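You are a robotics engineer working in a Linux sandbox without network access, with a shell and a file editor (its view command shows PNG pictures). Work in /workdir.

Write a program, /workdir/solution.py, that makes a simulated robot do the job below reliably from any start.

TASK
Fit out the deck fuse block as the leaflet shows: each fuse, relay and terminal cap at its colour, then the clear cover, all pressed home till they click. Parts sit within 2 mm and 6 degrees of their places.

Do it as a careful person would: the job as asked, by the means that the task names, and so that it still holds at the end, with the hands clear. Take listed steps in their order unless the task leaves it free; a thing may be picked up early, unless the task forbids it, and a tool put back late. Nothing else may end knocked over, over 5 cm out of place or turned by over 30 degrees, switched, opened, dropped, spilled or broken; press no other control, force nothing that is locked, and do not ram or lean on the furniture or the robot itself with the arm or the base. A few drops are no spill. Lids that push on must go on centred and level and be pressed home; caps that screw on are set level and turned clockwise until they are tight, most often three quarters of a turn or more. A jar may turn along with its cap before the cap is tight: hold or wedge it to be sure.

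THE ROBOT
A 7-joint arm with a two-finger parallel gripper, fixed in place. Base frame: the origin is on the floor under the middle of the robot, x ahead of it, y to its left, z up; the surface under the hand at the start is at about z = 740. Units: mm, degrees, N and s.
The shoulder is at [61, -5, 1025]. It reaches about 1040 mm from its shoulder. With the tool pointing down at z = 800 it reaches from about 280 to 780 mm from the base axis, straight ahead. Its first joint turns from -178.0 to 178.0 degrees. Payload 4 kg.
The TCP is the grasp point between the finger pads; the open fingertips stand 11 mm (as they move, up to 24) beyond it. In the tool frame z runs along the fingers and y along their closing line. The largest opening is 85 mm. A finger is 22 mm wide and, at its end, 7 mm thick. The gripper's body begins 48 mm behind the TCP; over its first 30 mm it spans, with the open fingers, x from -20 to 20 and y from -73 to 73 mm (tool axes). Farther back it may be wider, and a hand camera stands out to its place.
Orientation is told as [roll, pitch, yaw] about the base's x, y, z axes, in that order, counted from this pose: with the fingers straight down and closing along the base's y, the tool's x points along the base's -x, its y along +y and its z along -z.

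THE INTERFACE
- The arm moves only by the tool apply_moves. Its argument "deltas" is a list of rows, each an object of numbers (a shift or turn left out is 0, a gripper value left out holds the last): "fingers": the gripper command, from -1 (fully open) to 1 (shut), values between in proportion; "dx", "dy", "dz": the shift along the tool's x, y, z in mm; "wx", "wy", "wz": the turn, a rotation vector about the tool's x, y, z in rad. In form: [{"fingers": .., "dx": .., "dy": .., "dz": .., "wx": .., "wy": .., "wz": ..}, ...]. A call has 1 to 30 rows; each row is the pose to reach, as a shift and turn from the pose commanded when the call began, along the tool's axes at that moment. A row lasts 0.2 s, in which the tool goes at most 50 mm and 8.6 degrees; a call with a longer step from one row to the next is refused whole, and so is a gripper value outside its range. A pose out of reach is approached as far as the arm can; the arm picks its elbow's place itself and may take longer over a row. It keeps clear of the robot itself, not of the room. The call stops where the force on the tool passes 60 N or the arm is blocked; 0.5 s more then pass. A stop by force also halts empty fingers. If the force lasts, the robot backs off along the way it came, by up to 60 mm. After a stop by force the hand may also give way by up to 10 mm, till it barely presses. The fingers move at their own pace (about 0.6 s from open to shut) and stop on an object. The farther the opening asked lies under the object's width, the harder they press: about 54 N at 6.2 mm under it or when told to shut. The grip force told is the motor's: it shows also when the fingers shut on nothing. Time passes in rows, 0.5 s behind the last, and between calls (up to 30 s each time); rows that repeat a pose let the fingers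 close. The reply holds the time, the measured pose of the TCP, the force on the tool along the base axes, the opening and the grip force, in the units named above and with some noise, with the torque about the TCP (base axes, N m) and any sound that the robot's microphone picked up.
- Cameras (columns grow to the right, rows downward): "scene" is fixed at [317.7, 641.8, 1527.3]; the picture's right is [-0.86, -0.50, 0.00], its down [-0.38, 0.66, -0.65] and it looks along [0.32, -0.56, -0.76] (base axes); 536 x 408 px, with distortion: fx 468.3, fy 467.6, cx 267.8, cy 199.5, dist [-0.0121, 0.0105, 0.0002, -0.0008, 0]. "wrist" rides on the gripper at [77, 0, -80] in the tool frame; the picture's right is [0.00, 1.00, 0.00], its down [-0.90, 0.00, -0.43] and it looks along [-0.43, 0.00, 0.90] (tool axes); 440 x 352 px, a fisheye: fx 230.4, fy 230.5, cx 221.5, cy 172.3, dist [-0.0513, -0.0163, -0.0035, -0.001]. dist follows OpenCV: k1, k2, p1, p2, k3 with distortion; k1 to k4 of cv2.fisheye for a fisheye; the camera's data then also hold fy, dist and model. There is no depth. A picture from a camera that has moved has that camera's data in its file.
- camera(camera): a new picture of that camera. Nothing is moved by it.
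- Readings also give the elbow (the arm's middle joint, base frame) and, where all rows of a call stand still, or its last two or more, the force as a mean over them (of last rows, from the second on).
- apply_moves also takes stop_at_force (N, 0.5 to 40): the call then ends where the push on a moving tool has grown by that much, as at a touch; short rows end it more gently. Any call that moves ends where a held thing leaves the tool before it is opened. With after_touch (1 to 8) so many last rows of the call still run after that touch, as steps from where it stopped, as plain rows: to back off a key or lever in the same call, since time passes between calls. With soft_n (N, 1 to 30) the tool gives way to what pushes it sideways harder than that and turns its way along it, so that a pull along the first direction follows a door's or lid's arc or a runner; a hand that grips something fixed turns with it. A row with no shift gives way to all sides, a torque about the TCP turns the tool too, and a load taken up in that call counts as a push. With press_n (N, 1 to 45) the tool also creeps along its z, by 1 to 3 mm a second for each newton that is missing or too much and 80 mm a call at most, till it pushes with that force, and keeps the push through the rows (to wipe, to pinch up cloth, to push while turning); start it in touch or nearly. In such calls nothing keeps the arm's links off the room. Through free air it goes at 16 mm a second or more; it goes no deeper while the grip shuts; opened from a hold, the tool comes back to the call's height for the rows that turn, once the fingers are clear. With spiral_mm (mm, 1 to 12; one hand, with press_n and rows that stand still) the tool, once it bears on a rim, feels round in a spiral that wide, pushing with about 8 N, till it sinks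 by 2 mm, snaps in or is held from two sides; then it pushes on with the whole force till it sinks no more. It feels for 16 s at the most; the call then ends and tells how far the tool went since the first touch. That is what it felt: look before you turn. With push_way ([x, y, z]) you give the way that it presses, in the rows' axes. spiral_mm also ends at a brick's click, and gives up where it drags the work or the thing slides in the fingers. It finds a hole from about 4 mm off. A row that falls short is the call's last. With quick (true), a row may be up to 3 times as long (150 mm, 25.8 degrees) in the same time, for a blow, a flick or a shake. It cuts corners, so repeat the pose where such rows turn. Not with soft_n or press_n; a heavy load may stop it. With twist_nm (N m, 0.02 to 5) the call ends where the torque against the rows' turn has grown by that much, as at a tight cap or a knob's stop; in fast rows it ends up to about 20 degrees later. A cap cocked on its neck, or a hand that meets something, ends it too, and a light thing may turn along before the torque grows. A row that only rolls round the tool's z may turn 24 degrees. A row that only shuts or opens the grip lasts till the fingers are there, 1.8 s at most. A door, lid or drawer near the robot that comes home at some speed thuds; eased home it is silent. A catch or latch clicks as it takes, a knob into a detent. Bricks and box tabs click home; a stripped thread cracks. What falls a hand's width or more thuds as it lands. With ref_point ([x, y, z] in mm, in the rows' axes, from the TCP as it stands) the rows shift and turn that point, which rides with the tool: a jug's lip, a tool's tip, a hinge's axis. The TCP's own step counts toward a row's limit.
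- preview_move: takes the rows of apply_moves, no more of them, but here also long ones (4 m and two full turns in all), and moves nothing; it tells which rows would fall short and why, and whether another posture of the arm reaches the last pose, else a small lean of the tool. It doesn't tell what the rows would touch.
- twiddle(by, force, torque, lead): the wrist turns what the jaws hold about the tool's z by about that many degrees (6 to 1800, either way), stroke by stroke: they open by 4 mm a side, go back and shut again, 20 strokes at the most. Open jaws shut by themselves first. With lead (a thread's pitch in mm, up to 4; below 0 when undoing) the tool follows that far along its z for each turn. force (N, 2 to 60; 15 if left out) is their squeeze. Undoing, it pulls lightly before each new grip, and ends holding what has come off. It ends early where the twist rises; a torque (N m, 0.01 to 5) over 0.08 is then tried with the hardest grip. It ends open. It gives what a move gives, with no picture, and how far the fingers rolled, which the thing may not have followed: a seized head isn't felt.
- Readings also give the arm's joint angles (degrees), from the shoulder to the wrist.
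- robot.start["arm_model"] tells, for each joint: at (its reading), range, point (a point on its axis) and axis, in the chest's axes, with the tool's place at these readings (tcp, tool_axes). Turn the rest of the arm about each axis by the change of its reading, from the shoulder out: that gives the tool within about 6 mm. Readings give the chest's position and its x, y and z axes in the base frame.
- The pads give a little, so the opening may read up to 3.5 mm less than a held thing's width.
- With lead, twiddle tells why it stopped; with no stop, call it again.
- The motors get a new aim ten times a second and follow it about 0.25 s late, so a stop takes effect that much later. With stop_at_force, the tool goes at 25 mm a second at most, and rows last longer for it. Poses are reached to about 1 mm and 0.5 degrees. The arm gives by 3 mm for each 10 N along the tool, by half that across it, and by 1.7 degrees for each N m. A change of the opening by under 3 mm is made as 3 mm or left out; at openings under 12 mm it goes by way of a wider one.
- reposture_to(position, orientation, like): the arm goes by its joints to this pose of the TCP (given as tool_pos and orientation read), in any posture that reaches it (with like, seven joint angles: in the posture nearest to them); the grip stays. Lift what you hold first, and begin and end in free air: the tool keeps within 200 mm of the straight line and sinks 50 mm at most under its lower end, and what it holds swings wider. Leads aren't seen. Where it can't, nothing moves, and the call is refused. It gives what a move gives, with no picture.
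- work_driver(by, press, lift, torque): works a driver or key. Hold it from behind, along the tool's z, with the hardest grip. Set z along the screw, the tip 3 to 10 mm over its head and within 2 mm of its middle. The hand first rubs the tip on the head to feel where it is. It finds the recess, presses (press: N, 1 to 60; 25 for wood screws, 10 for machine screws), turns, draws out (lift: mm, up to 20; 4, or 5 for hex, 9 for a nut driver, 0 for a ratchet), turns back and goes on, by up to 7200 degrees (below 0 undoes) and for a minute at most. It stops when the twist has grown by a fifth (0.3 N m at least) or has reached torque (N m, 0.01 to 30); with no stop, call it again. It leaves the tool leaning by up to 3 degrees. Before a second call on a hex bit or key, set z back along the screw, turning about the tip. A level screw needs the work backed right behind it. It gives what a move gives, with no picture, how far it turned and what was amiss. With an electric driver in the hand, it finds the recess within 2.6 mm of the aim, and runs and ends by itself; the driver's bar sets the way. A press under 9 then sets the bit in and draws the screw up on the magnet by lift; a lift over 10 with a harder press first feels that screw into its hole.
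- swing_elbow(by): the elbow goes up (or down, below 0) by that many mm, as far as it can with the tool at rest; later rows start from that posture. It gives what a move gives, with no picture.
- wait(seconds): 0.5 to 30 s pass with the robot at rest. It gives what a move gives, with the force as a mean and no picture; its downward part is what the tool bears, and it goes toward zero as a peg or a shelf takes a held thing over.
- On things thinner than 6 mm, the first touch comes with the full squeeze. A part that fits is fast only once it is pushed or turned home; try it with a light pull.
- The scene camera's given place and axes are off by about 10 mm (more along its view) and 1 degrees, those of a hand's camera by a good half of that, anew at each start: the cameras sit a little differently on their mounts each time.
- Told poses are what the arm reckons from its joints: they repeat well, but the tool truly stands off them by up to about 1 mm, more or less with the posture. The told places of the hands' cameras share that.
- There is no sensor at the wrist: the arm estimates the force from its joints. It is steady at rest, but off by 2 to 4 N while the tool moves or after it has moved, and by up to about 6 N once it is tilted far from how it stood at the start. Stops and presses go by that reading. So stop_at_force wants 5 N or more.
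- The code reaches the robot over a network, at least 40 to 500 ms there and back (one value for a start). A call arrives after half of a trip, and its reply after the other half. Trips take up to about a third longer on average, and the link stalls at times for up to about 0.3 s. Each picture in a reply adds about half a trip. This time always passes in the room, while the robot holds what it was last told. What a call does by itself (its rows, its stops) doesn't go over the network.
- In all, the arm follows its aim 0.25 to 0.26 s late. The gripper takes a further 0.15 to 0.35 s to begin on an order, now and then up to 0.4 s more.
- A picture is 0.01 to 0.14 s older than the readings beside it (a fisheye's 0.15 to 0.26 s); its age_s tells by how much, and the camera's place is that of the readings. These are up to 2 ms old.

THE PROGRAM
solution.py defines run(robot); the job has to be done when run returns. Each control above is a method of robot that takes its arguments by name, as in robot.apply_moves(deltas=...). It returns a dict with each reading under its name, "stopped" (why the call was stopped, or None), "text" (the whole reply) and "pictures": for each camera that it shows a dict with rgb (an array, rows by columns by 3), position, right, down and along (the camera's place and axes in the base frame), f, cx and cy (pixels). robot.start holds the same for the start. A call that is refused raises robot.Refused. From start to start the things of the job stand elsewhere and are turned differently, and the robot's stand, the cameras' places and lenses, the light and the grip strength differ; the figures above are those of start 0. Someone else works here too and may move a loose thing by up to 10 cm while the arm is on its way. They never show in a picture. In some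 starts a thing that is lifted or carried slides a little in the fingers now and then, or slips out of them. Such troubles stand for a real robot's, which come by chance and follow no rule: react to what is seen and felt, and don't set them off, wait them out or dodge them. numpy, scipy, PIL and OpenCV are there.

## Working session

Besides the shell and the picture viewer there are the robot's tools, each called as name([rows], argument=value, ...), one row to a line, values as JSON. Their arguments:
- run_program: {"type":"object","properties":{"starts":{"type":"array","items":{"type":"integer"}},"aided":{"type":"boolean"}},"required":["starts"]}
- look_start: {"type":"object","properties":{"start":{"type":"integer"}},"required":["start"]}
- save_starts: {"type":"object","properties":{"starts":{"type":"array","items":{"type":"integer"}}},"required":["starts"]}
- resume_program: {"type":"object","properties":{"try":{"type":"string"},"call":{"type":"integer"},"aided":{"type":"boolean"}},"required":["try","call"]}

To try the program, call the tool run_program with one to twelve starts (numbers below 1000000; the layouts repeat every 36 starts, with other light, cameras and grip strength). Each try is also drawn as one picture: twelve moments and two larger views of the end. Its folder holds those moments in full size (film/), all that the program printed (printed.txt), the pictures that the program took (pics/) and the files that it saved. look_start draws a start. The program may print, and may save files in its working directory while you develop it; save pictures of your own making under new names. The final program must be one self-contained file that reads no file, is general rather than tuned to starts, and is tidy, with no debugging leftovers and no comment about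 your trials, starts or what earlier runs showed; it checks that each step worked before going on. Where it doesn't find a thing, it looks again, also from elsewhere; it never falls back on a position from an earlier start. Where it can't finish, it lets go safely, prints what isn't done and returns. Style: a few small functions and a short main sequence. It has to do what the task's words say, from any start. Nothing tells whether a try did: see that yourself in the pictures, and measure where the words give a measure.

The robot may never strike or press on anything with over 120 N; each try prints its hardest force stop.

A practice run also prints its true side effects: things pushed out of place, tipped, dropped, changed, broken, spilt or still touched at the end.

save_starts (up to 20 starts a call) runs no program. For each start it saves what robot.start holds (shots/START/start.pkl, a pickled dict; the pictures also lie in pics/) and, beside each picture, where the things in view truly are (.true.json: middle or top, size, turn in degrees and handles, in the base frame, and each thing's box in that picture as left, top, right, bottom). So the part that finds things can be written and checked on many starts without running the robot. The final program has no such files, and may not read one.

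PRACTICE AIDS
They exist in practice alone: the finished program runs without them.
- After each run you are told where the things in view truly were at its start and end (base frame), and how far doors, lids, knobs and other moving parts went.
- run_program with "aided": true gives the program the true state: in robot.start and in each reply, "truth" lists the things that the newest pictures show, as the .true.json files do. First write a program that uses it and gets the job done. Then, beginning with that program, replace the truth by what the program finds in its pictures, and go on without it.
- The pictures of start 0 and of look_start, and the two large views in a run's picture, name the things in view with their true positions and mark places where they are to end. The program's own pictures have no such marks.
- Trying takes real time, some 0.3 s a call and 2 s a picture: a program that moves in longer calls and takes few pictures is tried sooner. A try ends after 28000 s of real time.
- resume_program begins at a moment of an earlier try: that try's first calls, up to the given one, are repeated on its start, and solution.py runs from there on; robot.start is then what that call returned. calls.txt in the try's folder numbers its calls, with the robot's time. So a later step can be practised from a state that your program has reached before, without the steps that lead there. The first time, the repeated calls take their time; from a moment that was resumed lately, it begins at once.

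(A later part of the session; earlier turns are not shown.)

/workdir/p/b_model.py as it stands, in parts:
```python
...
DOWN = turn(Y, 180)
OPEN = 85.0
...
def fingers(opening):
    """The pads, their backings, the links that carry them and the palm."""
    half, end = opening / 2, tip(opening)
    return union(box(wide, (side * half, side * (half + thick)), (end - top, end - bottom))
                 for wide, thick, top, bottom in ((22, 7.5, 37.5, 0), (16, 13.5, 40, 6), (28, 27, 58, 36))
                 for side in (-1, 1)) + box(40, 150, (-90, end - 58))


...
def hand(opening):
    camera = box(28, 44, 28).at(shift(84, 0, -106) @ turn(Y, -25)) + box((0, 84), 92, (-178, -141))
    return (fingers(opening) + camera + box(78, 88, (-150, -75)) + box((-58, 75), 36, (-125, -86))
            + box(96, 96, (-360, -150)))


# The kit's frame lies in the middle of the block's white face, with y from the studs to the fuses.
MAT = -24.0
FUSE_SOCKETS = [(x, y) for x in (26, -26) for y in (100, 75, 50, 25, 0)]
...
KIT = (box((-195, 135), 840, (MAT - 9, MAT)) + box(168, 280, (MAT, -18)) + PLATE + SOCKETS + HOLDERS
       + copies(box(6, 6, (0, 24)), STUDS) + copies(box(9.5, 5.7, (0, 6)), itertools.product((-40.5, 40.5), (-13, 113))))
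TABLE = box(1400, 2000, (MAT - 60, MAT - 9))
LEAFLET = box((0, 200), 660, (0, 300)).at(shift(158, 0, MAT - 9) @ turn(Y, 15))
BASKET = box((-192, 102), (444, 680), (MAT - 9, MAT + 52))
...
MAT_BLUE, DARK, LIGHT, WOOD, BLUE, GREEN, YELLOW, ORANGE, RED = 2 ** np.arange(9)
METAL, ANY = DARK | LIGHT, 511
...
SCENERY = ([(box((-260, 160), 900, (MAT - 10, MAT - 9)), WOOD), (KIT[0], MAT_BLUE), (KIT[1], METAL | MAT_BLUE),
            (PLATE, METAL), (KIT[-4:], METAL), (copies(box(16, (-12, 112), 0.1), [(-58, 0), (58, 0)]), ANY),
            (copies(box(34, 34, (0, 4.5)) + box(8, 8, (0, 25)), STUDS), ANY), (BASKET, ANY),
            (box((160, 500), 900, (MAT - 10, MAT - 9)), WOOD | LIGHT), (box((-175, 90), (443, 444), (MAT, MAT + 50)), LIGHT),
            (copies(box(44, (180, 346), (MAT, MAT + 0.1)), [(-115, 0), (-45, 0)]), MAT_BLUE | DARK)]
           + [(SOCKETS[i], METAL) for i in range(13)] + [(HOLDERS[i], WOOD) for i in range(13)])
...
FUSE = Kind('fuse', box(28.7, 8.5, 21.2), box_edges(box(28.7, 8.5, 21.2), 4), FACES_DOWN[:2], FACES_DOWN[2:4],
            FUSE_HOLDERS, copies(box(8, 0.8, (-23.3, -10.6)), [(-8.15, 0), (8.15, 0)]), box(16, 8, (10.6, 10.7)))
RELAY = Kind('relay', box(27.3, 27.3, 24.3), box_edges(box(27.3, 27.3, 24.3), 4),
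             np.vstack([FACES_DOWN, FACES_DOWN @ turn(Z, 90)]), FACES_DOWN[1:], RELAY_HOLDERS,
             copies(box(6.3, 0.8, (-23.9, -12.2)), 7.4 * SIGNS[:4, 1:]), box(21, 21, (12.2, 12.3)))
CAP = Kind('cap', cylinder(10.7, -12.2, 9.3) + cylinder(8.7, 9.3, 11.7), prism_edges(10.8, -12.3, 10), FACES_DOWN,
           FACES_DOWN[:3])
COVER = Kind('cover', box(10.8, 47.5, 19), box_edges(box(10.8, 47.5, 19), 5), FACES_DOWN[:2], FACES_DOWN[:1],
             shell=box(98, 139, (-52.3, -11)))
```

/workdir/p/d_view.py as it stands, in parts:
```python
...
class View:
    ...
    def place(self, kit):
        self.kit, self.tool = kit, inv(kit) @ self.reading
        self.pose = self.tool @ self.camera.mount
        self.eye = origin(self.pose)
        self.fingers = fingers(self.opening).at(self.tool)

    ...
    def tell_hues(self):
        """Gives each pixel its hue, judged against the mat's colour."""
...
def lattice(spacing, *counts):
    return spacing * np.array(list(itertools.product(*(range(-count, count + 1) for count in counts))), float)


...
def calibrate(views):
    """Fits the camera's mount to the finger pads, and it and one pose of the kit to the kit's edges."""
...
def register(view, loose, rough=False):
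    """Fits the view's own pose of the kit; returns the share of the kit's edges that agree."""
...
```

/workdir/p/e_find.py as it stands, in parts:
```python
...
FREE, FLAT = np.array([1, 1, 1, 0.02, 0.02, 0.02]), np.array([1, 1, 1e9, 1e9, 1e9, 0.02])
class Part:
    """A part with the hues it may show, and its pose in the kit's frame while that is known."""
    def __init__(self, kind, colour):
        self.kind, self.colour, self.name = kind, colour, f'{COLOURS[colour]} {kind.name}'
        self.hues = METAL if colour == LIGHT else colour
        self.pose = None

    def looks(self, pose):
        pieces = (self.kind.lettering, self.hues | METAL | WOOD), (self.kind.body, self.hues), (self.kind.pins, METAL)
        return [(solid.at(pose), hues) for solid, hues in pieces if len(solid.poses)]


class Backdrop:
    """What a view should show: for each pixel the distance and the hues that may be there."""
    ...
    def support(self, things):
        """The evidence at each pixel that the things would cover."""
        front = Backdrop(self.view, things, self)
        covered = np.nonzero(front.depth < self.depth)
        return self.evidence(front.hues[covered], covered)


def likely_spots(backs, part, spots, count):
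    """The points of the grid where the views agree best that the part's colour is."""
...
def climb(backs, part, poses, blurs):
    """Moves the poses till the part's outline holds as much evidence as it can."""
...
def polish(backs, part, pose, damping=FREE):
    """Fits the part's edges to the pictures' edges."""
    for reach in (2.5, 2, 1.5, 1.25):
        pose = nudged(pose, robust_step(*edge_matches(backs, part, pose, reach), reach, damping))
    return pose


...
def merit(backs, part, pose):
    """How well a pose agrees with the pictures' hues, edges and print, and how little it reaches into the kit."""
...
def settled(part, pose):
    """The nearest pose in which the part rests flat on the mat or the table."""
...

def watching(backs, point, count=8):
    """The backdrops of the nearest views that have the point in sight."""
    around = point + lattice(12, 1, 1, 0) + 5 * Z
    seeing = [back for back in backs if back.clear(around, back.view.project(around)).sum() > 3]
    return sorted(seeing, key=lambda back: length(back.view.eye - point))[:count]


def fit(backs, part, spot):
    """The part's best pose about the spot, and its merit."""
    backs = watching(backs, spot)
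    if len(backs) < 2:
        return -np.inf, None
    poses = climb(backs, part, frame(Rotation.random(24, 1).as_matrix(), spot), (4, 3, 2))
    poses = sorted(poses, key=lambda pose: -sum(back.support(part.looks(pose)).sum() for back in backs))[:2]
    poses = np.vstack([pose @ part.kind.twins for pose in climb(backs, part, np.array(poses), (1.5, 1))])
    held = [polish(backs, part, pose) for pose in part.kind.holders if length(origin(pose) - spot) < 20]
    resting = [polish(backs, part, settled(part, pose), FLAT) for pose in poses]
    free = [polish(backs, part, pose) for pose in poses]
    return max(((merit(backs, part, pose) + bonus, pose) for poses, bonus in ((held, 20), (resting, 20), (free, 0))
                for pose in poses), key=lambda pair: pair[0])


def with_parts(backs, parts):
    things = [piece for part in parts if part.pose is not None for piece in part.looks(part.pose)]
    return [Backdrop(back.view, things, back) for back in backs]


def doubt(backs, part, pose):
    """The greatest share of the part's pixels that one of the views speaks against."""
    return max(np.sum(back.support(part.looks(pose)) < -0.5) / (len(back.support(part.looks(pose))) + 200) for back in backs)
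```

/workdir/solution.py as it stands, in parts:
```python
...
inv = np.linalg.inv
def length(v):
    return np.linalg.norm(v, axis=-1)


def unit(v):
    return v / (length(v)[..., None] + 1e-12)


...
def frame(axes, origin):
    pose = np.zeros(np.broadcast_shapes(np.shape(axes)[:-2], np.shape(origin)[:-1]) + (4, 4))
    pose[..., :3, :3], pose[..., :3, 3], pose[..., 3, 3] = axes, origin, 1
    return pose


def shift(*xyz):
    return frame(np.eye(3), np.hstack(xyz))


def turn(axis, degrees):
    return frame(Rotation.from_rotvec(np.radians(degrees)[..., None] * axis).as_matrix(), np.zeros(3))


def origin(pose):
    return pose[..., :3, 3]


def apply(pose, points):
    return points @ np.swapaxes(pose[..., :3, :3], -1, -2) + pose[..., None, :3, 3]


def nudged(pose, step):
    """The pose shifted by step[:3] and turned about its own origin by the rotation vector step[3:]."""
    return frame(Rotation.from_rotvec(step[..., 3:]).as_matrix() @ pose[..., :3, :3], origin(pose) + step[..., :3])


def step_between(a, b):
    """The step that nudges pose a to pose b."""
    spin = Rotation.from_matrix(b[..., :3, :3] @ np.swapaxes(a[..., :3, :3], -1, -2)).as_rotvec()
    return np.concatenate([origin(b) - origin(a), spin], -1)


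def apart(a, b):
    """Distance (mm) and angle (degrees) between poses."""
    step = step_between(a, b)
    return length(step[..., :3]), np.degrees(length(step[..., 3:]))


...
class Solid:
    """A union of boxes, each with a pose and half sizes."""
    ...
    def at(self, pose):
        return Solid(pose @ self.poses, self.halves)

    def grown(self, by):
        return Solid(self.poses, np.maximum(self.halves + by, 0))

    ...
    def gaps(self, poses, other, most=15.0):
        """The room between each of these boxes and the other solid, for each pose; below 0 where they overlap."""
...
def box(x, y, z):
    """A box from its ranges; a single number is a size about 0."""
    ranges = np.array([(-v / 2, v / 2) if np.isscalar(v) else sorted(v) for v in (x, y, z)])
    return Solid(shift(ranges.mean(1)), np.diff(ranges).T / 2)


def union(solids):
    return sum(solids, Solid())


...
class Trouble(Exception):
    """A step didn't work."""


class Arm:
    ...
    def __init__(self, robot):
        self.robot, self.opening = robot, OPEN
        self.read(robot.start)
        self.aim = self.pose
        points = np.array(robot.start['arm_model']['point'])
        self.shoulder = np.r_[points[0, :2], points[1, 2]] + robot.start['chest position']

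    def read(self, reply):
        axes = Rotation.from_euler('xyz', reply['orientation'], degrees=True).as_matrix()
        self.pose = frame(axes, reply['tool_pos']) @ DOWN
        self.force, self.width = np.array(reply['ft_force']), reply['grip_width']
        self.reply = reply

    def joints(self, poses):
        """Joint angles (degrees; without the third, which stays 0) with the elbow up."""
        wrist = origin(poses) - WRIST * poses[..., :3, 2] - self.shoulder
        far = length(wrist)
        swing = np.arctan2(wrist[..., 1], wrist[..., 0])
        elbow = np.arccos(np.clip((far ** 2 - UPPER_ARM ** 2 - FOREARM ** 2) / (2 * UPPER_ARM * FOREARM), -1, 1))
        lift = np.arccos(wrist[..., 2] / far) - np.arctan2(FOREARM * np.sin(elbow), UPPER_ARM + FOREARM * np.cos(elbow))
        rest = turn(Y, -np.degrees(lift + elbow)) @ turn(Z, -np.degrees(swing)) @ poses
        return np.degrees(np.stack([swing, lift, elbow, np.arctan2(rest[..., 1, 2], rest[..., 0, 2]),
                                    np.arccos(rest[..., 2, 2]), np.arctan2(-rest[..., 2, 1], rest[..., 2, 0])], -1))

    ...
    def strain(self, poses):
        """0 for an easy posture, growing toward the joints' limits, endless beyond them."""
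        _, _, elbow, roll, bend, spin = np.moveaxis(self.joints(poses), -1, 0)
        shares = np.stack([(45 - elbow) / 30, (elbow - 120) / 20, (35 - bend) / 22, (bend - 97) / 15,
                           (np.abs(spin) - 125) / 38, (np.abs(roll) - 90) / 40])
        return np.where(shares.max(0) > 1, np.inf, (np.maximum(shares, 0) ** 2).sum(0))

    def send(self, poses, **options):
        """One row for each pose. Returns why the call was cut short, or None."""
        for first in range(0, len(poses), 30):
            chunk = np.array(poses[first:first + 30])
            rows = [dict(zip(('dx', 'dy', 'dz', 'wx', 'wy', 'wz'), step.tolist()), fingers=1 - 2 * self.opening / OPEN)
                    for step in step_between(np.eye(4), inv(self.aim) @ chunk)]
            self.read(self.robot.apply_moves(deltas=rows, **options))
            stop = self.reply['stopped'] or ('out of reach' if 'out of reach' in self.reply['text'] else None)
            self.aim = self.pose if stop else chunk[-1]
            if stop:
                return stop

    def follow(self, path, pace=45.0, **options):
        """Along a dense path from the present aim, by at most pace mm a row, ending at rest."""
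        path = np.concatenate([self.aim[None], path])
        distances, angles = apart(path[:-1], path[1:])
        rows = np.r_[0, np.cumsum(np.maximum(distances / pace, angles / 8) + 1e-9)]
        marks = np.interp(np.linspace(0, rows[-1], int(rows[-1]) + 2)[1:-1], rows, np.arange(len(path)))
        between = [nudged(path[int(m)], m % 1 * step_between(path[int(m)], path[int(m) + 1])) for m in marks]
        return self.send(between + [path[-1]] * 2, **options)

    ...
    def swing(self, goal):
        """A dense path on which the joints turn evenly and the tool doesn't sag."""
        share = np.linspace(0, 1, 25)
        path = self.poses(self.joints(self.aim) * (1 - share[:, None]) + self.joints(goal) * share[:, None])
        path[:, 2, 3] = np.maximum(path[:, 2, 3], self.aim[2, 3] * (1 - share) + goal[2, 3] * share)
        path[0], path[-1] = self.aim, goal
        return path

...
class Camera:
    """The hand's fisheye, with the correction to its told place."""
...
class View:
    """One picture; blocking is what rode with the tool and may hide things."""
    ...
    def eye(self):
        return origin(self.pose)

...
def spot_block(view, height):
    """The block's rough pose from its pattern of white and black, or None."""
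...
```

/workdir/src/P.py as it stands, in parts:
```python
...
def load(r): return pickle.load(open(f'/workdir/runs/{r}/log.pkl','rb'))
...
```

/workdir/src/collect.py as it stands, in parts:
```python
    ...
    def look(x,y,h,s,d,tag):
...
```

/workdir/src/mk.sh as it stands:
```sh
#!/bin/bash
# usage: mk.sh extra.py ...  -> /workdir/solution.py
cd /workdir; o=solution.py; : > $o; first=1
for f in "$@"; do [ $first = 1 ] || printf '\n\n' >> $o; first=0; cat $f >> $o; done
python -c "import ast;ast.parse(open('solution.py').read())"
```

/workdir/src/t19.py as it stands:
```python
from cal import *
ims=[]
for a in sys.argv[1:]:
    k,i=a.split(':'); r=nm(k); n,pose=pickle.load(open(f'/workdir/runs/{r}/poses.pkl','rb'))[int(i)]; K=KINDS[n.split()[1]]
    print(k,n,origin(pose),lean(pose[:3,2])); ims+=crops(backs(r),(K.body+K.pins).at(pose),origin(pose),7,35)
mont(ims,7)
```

View /workdir/v/a.png

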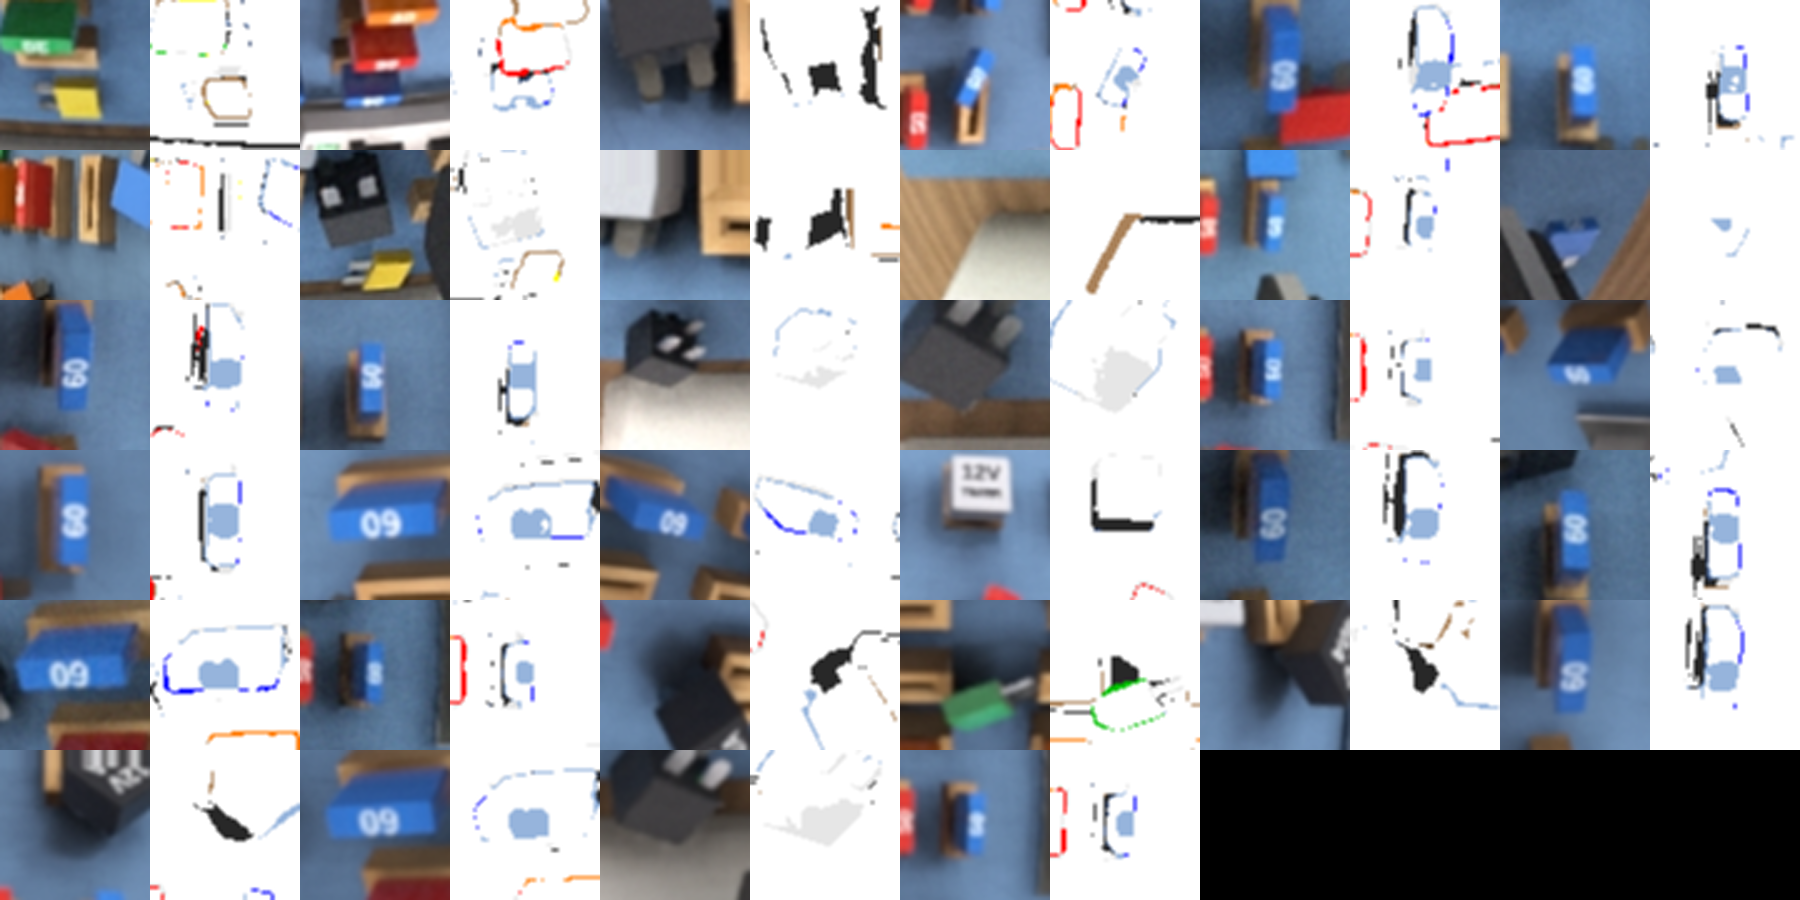

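```bash
cd /workdir
cat > p/c_arm.py <<'E'
# ---------------------------------------------------------------- the arm

UPPER_ARM, FOREARM, WRIST = 420.8, 314.4, 309.5


class Trouble(Exception):
    """A step didn't work."""


class Arm:
    """Moves the tool to poses in the kit's frame and keeps the newest readings."""

    def __init__(self, robot):
        self.robot, self.opening, self.kit = robot, OPEN, np.eye(4)
        self.read(robot.start)
        self.command = self.reading
        points = np.array(robot.start['arm_model']['point'])
        self.shoulder = np.r_[points[0, :2], points[1, 2]] + robot.start['chest position']

    def read(self, reply):
        axes = Rotation.from_euler('xyz', reply['orientation'], degrees=True).as_matrix()
        self.reading = frame(axes, reply['tool_pos']) @ DOWN
        self.force, self.width = reply['ft_force'] @ self.kit[:3, :3], reply['grip_width']
        self.reply = reply

    @property
    def pose(self):
        return inv(self.kit) @ self.reading

    @property
    def aim(self):
        return inv(self.kit) @ self.command

    def outward(self, point):
        return unit((point - apply(inv(self.kit), self.shoulder[None])[0]) * (1, 1, 0))

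    def joints(self, poses):
        """Joint angles (degrees; without the third, which stays 0) with the elbow up."""
        poses = self.kit @ poses
        wrist = origin(poses) - WRIST * poses[..., :3, 2] - self.shoulder
        far = length(wrist)
        swing = np.arctan2(wrist[..., 1], wrist[..., 0])
        elbow = np.arccos(np.clip((far ** 2 - UPPER_ARM ** 2 - FOREARM ** 2) / (2 * UPPER_ARM * FOREARM), -1, 1))
        lift = np.arccos(wrist[..., 2] / far) - np.arctan2(FOREARM * np.sin(elbow), UPPER_ARM + FOREARM * np.cos(elbow))
        rest = turn(Y, -np.degrees(lift + elbow)) @ turn(Z, -np.degrees(swing)) @ poses
        return np.degrees(np.stack([swing, lift, elbow, np.arctan2(rest[..., 1, 2], rest[..., 0, 2]),
                                    np.arccos(rest[..., 2, 2]), np.arctan2(-rest[..., 2, 1], rest[..., 2, 0])], -1))

    def poses(self, joints):
        swing, lift, elbow, roll, bend, spin = joints.T
        upper = inv(self.kit) @ shift(self.shoulder) @ turn(Z, swing) @ turn(Y, lift) @ shift(0, 0, UPPER_ARM)
        return (upper @ turn(Y, elbow) @ shift(0, 0, FOREARM) @ turn(Z, roll) @ turn(Y, bend) @ turn(Z, spin + 180)
                @ shift(0, 0, WRIST))

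    def strain(self, poses):
        """0 for an easy posture, growing toward the joints' limits, endless beyond them."""
        _, _, elbow, roll, bend, spin = np.moveaxis(self.joints(poses), -1, 0)
        shares = np.stack([(45 - elbow) / 30, (elbow - 120) / 20, (35 - bend) / 22, (bend - 97) / 15,
                           (np.abs(spin) - 125) / 38, (np.abs(roll) - 90) / 40])
        return np.where(shares.max(0) > 1, np.inf, (np.maximum(shares, 0) ** 2).sum(0))

    def send(self, poses, **options):
        """One row for each pose. Returns why the call was cut short, or None."""
        for first in range(0, len(poses), 30):
            chunk = self.kit @ np.array(poses[first:first + 30])
            rows = [dict(zip(('dx', 'dy', 'dz', 'wx', 'wy', 'wz'), step.tolist()), fingers=1 - 2 * self.opening / OPEN)
                    for step in step_between(np.eye(4), inv(self.command) @ chunk)]
            self.read(self.robot.apply_moves(deltas=rows, **options))
            stop = self.reply['stopped'] or ('out of reach' if 'out of reach' in self.reply['text'] else None)
            self.command = self.reading if stop else chunk[-1]
            if stop:
                return stop

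    def follow(self, path, pace=45.0, **options):
        """Along a dense path from the present aim, by at most pace mm a row, ending at rest."""
        path = np.concatenate([self.aim[None], path])
        distances, angles = apart(path[:-1], path[1:])
        rows = np.r_[0, np.cumsum(np.maximum(distances / pace, angles / 8) + 1e-9)]
        marks = np.interp(np.linspace(0, rows[-1], int(rows[-1]) + 2)[1:-1], rows, np.arange(len(path)))
        between = [nudged(path[int(m)], m % 1 * step_between(path[int(m)], path[int(m) + 1])) for m in marks]
        return self.send(between + [path[-1]] * 3, **options)

    def line(self, goal, pace=45.0, **options):
        return self.follow(goal[None], pace, **options)

    def grip(self, opening):
        self.opening = float(opening)
        return self.send([self.aim] * 2)

    def swing(self, start, goal):
        """A dense path on which the joints turn evenly and the tool doesn't sag."""
        share = np.linspace(0, 1, 25)
        path = self.poses(self.joints(start) * (1 - share[:, None]) + self.joints(goal) * share[:, None])
        path[:, 2, 3] = np.maximum(path[:, 2, 3], start[2, 3] * (1 - share) + goal[2, 3] * share)
        path[0], path[-1] = start, goal
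        return path

    def reposture(self, goal):
        swing, lift, elbow, roll, bend, spin = self.joints(goal).tolist()
        goal = self.kit @ goal
        angles = Rotation.from_matrix((goal @ DOWN)[:3, :3]).as_euler('xyz', degrees=True)
        self.read(self.robot.reposture_to(position=origin(goal).tolist(), orientation=angles.tolist(),
                                          like=[swing, lift, 0, elbow, -roll, bend, -spin]))
        self.command = self.reading if self.reply['stopped'] else goal
E
python - <<'E'
s=open('p/e_find.py').read()
s=s.replace("self.hues | METAL | WOOD), (self.kind.body, self.hues), (self.kind.pins, METAL)\n","pale), (self.kind.body, self.hues), (self.kind.pins, METAL)\n")
s=s.replace("        pieces = (self.kind.lettering","        pale = self.hues | METAL | (MAT_BLUE if self.colour == BLUE else WOOD)\n        pieces = (self.kind.lettering")
s=s.replace("        self.pose = None\n","        self.pose, self.seated = None, False\n")
s=s[:s.index("def doubt(")]+'''def doubt(backs, part, pose):
    """The greatest share of the part's pixels that one of the views speaks against."""
    supports = [back.support(part.looks(pose)) for back in backs]
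    return max(np.sum(support < -0.5) / (len(support) + 200) for support in supports)


def stray_near(back, point):
    """Whether the view shows something near the point that the backdrop doesn't account for."""
    view = back.view
    unknown = (view.hues & (back.hues | MAT_BLUE | WOOD) == 0) & (back.hues != WOOD | LIGHT)
    radius = ndimage.distance_transform_edt(unknown) * back.depth / view.camera.focus[0]
    large = radius > np.where(view.hues & METAL, 7.5, 3.5)
    return np.any(length(apply(view.pose, view.camera.rays[large] * back.depth[large, None]) - point) < 90)


SPOTS = (lattice(5, 46, 88, 8) + (-30, 0, 10)).reshape(93, 177, 17, 3)


def locate(backs, parts):
    """Checks the loose parts' poses against the views, and looks for those that aren't known."""
    for part in parts:
        near = watching(backs, origin(part.pose)) if part.pose is not None and not part.seated else []
        near = with_parts(near, [other for other in parts if other is not part])
        if near and doubt(near, part, part.pose) > 0.3:
            part.pose = None
        elif len(near) > 2 and length(near[2].view.eye - origin(part.pose)) < 230:
            again = [part.pose] + [polish(near, part, pose) for pose in climb(near, part, part.pose[None], (2, 1))]
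            part.pose = max(again + [polish(near, part, settled(part, again[1]), FLAT)],
                            key=lambda pose: merit(near, part, pose) + 20 * resting(part, pose))
    backs = with_parts(backs, parts)
    for part in sorted((part for part in parts if part.pose is None), key=lambda part: -np.prod(part.kind.solid.halves[0])):
        fits = [fit(backs, part, spot) for spot in likely_spots(backs, part, SPOTS, 3 if part.colour & (DARK | RED) else 1)]
        score, pose = max(fits, key=lambda pair: pair[0])
        if score > 100 and doubt(watching(backs, origin(pose)), part, pose) < 0.4:
            part.pose = pose
            backs = with_parts(backs, [part])
'''
s=s.replace("def watching(",'''def resting(part, pose):
    return np.allclose(settled(part, pose), pose, atol=0.05)


def watching(''').replace("    resting = [polish","    flat = [polish").replace("(resting, 20)","(flat, 20)")
open('p/e_find.py','w').write(s)
E
cat > p/f_bench.py <<'E'
# ---------------------------------------------------------------- getting about and looking

FLOOR = KIT[0] + TABLE
FIXTURES = KIT[1:] + LEAFLET + BASKET
# A look is a point on the mat, the hand's heading, the view's slant and its distance.
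AT_BLOCK = [(0, 0, 180, 0, 260), (0, 0, 180, -25, 190), (0, 40, 90, 25, 180), (0, -50, 60, 15, 180),
            (0, -40, 270, 25, 180), (0, 60, 300, 15, 180)]
QUARTERS = [(-95, 210), (60, 215), (60, 355), (-95, 365)]
EVERYWHERE = ([(0, -270, 270, 25, 230), (-120, -180, 270, 25, 200), (-120, -180, 180, 0, 230), (0, -270, 180, -10, 250),
               (0, -270, 90, 0, 250), (-60, -40, 90, 15, 220), (-30, 30, 180, 0, 230), (-60, 60, 270, 15, 220)]
              + [(x, y, 270, 30, 175) for x, y in QUARTERS] + [(x, y, 180, -15, 175) for x, y in QUARTERS[::-1]]
              + [(x, y, 90, 30, 175) for x, y in QUARTERS])


class Bench:
    """The arm, its camera and what is known of the parts."""

    def __init__(self, robot):
        self.arm, self.parts = Arm(robot), []
        self.camera = Camera(robot.start['pictures']['wrist'], self.arm.reading)

    def others(self, *parts):
        return [part for part in self.parts if part not in parts and part.pose is not None]

    def things(self, *but):
        return union(part.kind.solid.at(part.pose) for part in self.others(*but))

    def room(self):
        """What the hand keeps clear of on its way, with the places where unseen parts might stand."""
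        solid = FLOOR + FIXTURES + self.things()
        if not self.parts or any(part.pose is None for part in self.parts if part.kind is COVER):
            solid += box((-195, 135), (-420, -140), (MAT, MAT + 65))
        return solid + box((-195, 135), 840, (MAT, MAT + 40)) if len(self.others()) < 15 else solid

    def travel(self, goal, load=Solid()):
        """Takes the hand and its load to the goal, in as low a bow as is free."""
        arm, body, room = self.arm, hand(self.arm.opening or self.arm.width) + load, self.room()
        ends = body.gaps(np.array([arm.aim, goal]), room).min(0)
        for rise, bow in itertools.product((0, 25, 50, 90), (0, 30, 70, 120)):
            lift = shift(rise * (Z - 0.2 * arm.outward(origin(goal))))
            path = arm.swing(lift @ arm.aim, lift @ goal)
            path[:, :3, 3] += bow * np.sin(np.linspace(0, np.pi, 25))[:, None] * (Z - 0.4 * arm.outward(origin(goal)))
            if np.all(body.gaps(path, room) > np.minimum(ends - 0.5, 10)) and np.isfinite(arm.strain(path[3:-3])).all():
                break
        else:
            raise Trouble('no free way for the hand')
        stop = arm.follow(np.vstack([path, goal[None]]))
        if stop:
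            raise Trouble(stop)

    def snapshot(self):
        picture = self.arm.robot.camera(camera='wrist')['pictures']['wrist']
        return View(self.camera, picture, self.arm.kit, self.arm.width)

    def picture(self, load=Solid()):
        """A new view's backdrop without the parts. It also tells the arm anew where the kit is."""
        view = self.snapshot()
        hiding = self.things() + load.at(view.tool)
        if register(view, hiding) < 0.55 and register(view, hiding, rough=True) < 0.55:
            view.place(self.arm.kit)
        self.arm.kit = view.kit
        view.tell_hues()
        return Backdrop(view, SCENERY + [(view.fingers.grown(2), ANY)])

    def go_see(self, x, y, heading, slant, distance):
        """Goes to the free pose that is nearest to the look. Returns whether there is one."""
        target = np.array([x, y, -15.0])
        sideways = np.cross(self.arm.outward(target), Z)
        poses = np.array([shift(target) @ turn(sideways, out) @ turn(Z, heading) @ turn(Y, -slant) @ DOWN
                          @ shift(0, 0, -distance - extra) @ turn(Y, 15) @ shift(-77, 0, 80)
                          for out in (0, 10, -10, 20, -20, 30) for extra in (0, 30, 60)])
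        free = (self.arm.strain(poses) < 0.8) & (hand(OPEN).gaps(poses, self.room()).min(1) > 12)
        if free.any():
            self.arm.opening = OPEN
            self.travel(poses[np.argmax(free)])
        return free.any()

    def find_kit(self):
        """Finds the block, and on it how the camera really sits on the hand."""
        arm = self.arm
        for bearing in (-8, -35, 20, -60, 45):
            arm.reposture(turn(Z, bearing) @ shift(595, 0, 1000) @ turn(Y, -28) @ turn(Z, 180) @ DOWN)
            kit = spot_block(self.snapshot(), BLOCK_HEIGHT)
            if kit is not None:
                arm.kit = kit
                views = [self.snapshot() for look in AT_BLOCK if self.go_see(*look)]
                arm.kit = calibrate(views)
                if np.median([register(view, Solid()) for view in views]) > 0.6:
                    return views
                arm.kit = np.eye(4)
        raise Trouble("the fuse block isn't in sight")

    def survey(self, looks=EVERYWHERE):
        backs = [self.picture() for look in looks if self.go_see(*look)]
        locate(backs, self.parts)
        return backs
E
sed -i 's/^MAT = -24.0/BLOCK_HEIGHT, MAT = 773.0, -24.0/' p/b_model.py
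cat > src/dev.py <<'E'
import pickle as _pk, time as _tm
_LOG=[]; _out=open('dev.txt','w')
def say(*a):
    print(*[np.array2string(x,precision=2,suppress_small=True,max_line_width=200) if isinstance(x,np.ndarray) else round(x,2) if isinstance(x,float) else x for x in a],file=_out,flush=True)
_snap=Bench.snapshot
def _snapshot(self):
    r=self.arm.robot.camera(camera='wrist'); pic=r['pictures']['wrist']
    v=View(self.camera,pic,self.arm.kit,self.arm.width); v.n=len(_LOG)
    _LOG.append(dict(pic=pic,tool=self.arm.reading,width=self.arm.width,truth=r.get('truth'),t=self.arm.reply['time_s'],view=v,parts=[(p.name,p.pose,p.seated) for p in self.parts]))
    return v
Bench.snapshot=_snapshot
def dump(bench):
    for l in _LOG:
        v=l.pop('view'); l['kit']=v.kit; l['extra']=getattr(v,'extra',None)
    _pk.dump(dict(log=_LOG,mount=bench.camera.mount,shoulder=bench.arm.shoulder,kit=bench.arm.kit,parts=[(p.name,p.pose,p.seated) for p in bench.parts]),open('run.pkl','wb'))
E
cat > src/m_survey.py <<'E'
def run(robot):
    bench=Bench(robot); t=_tm.time()
    try:
        bench.find_kit()
        bench.parts=[Part(FUSE,c) for c in (BLUE,YELLOW,ORANGE,GREEN,RED) for _ in (0,1)]+[Part(RELAY,c) for c in (LIGHT,DARK,DARK)]+[Part(CAP,DARK),Part(CAP,RED),Part(COVER,DARK)]
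        for k in range(3):
            bench.survey()
            miss=[p.name for p in bench.parts if p.pose is None]
            print(k,miss,round(_tm.time()-t),bench.arm.reply['time_s'])
            if not miss: break
    finally: dump(bench)
E
src/mk.sh p/[a-y]_*.py src/dev.py src/m_survey.py; wc solution.py
```

```text
  912  5537 45288 solution.py
```

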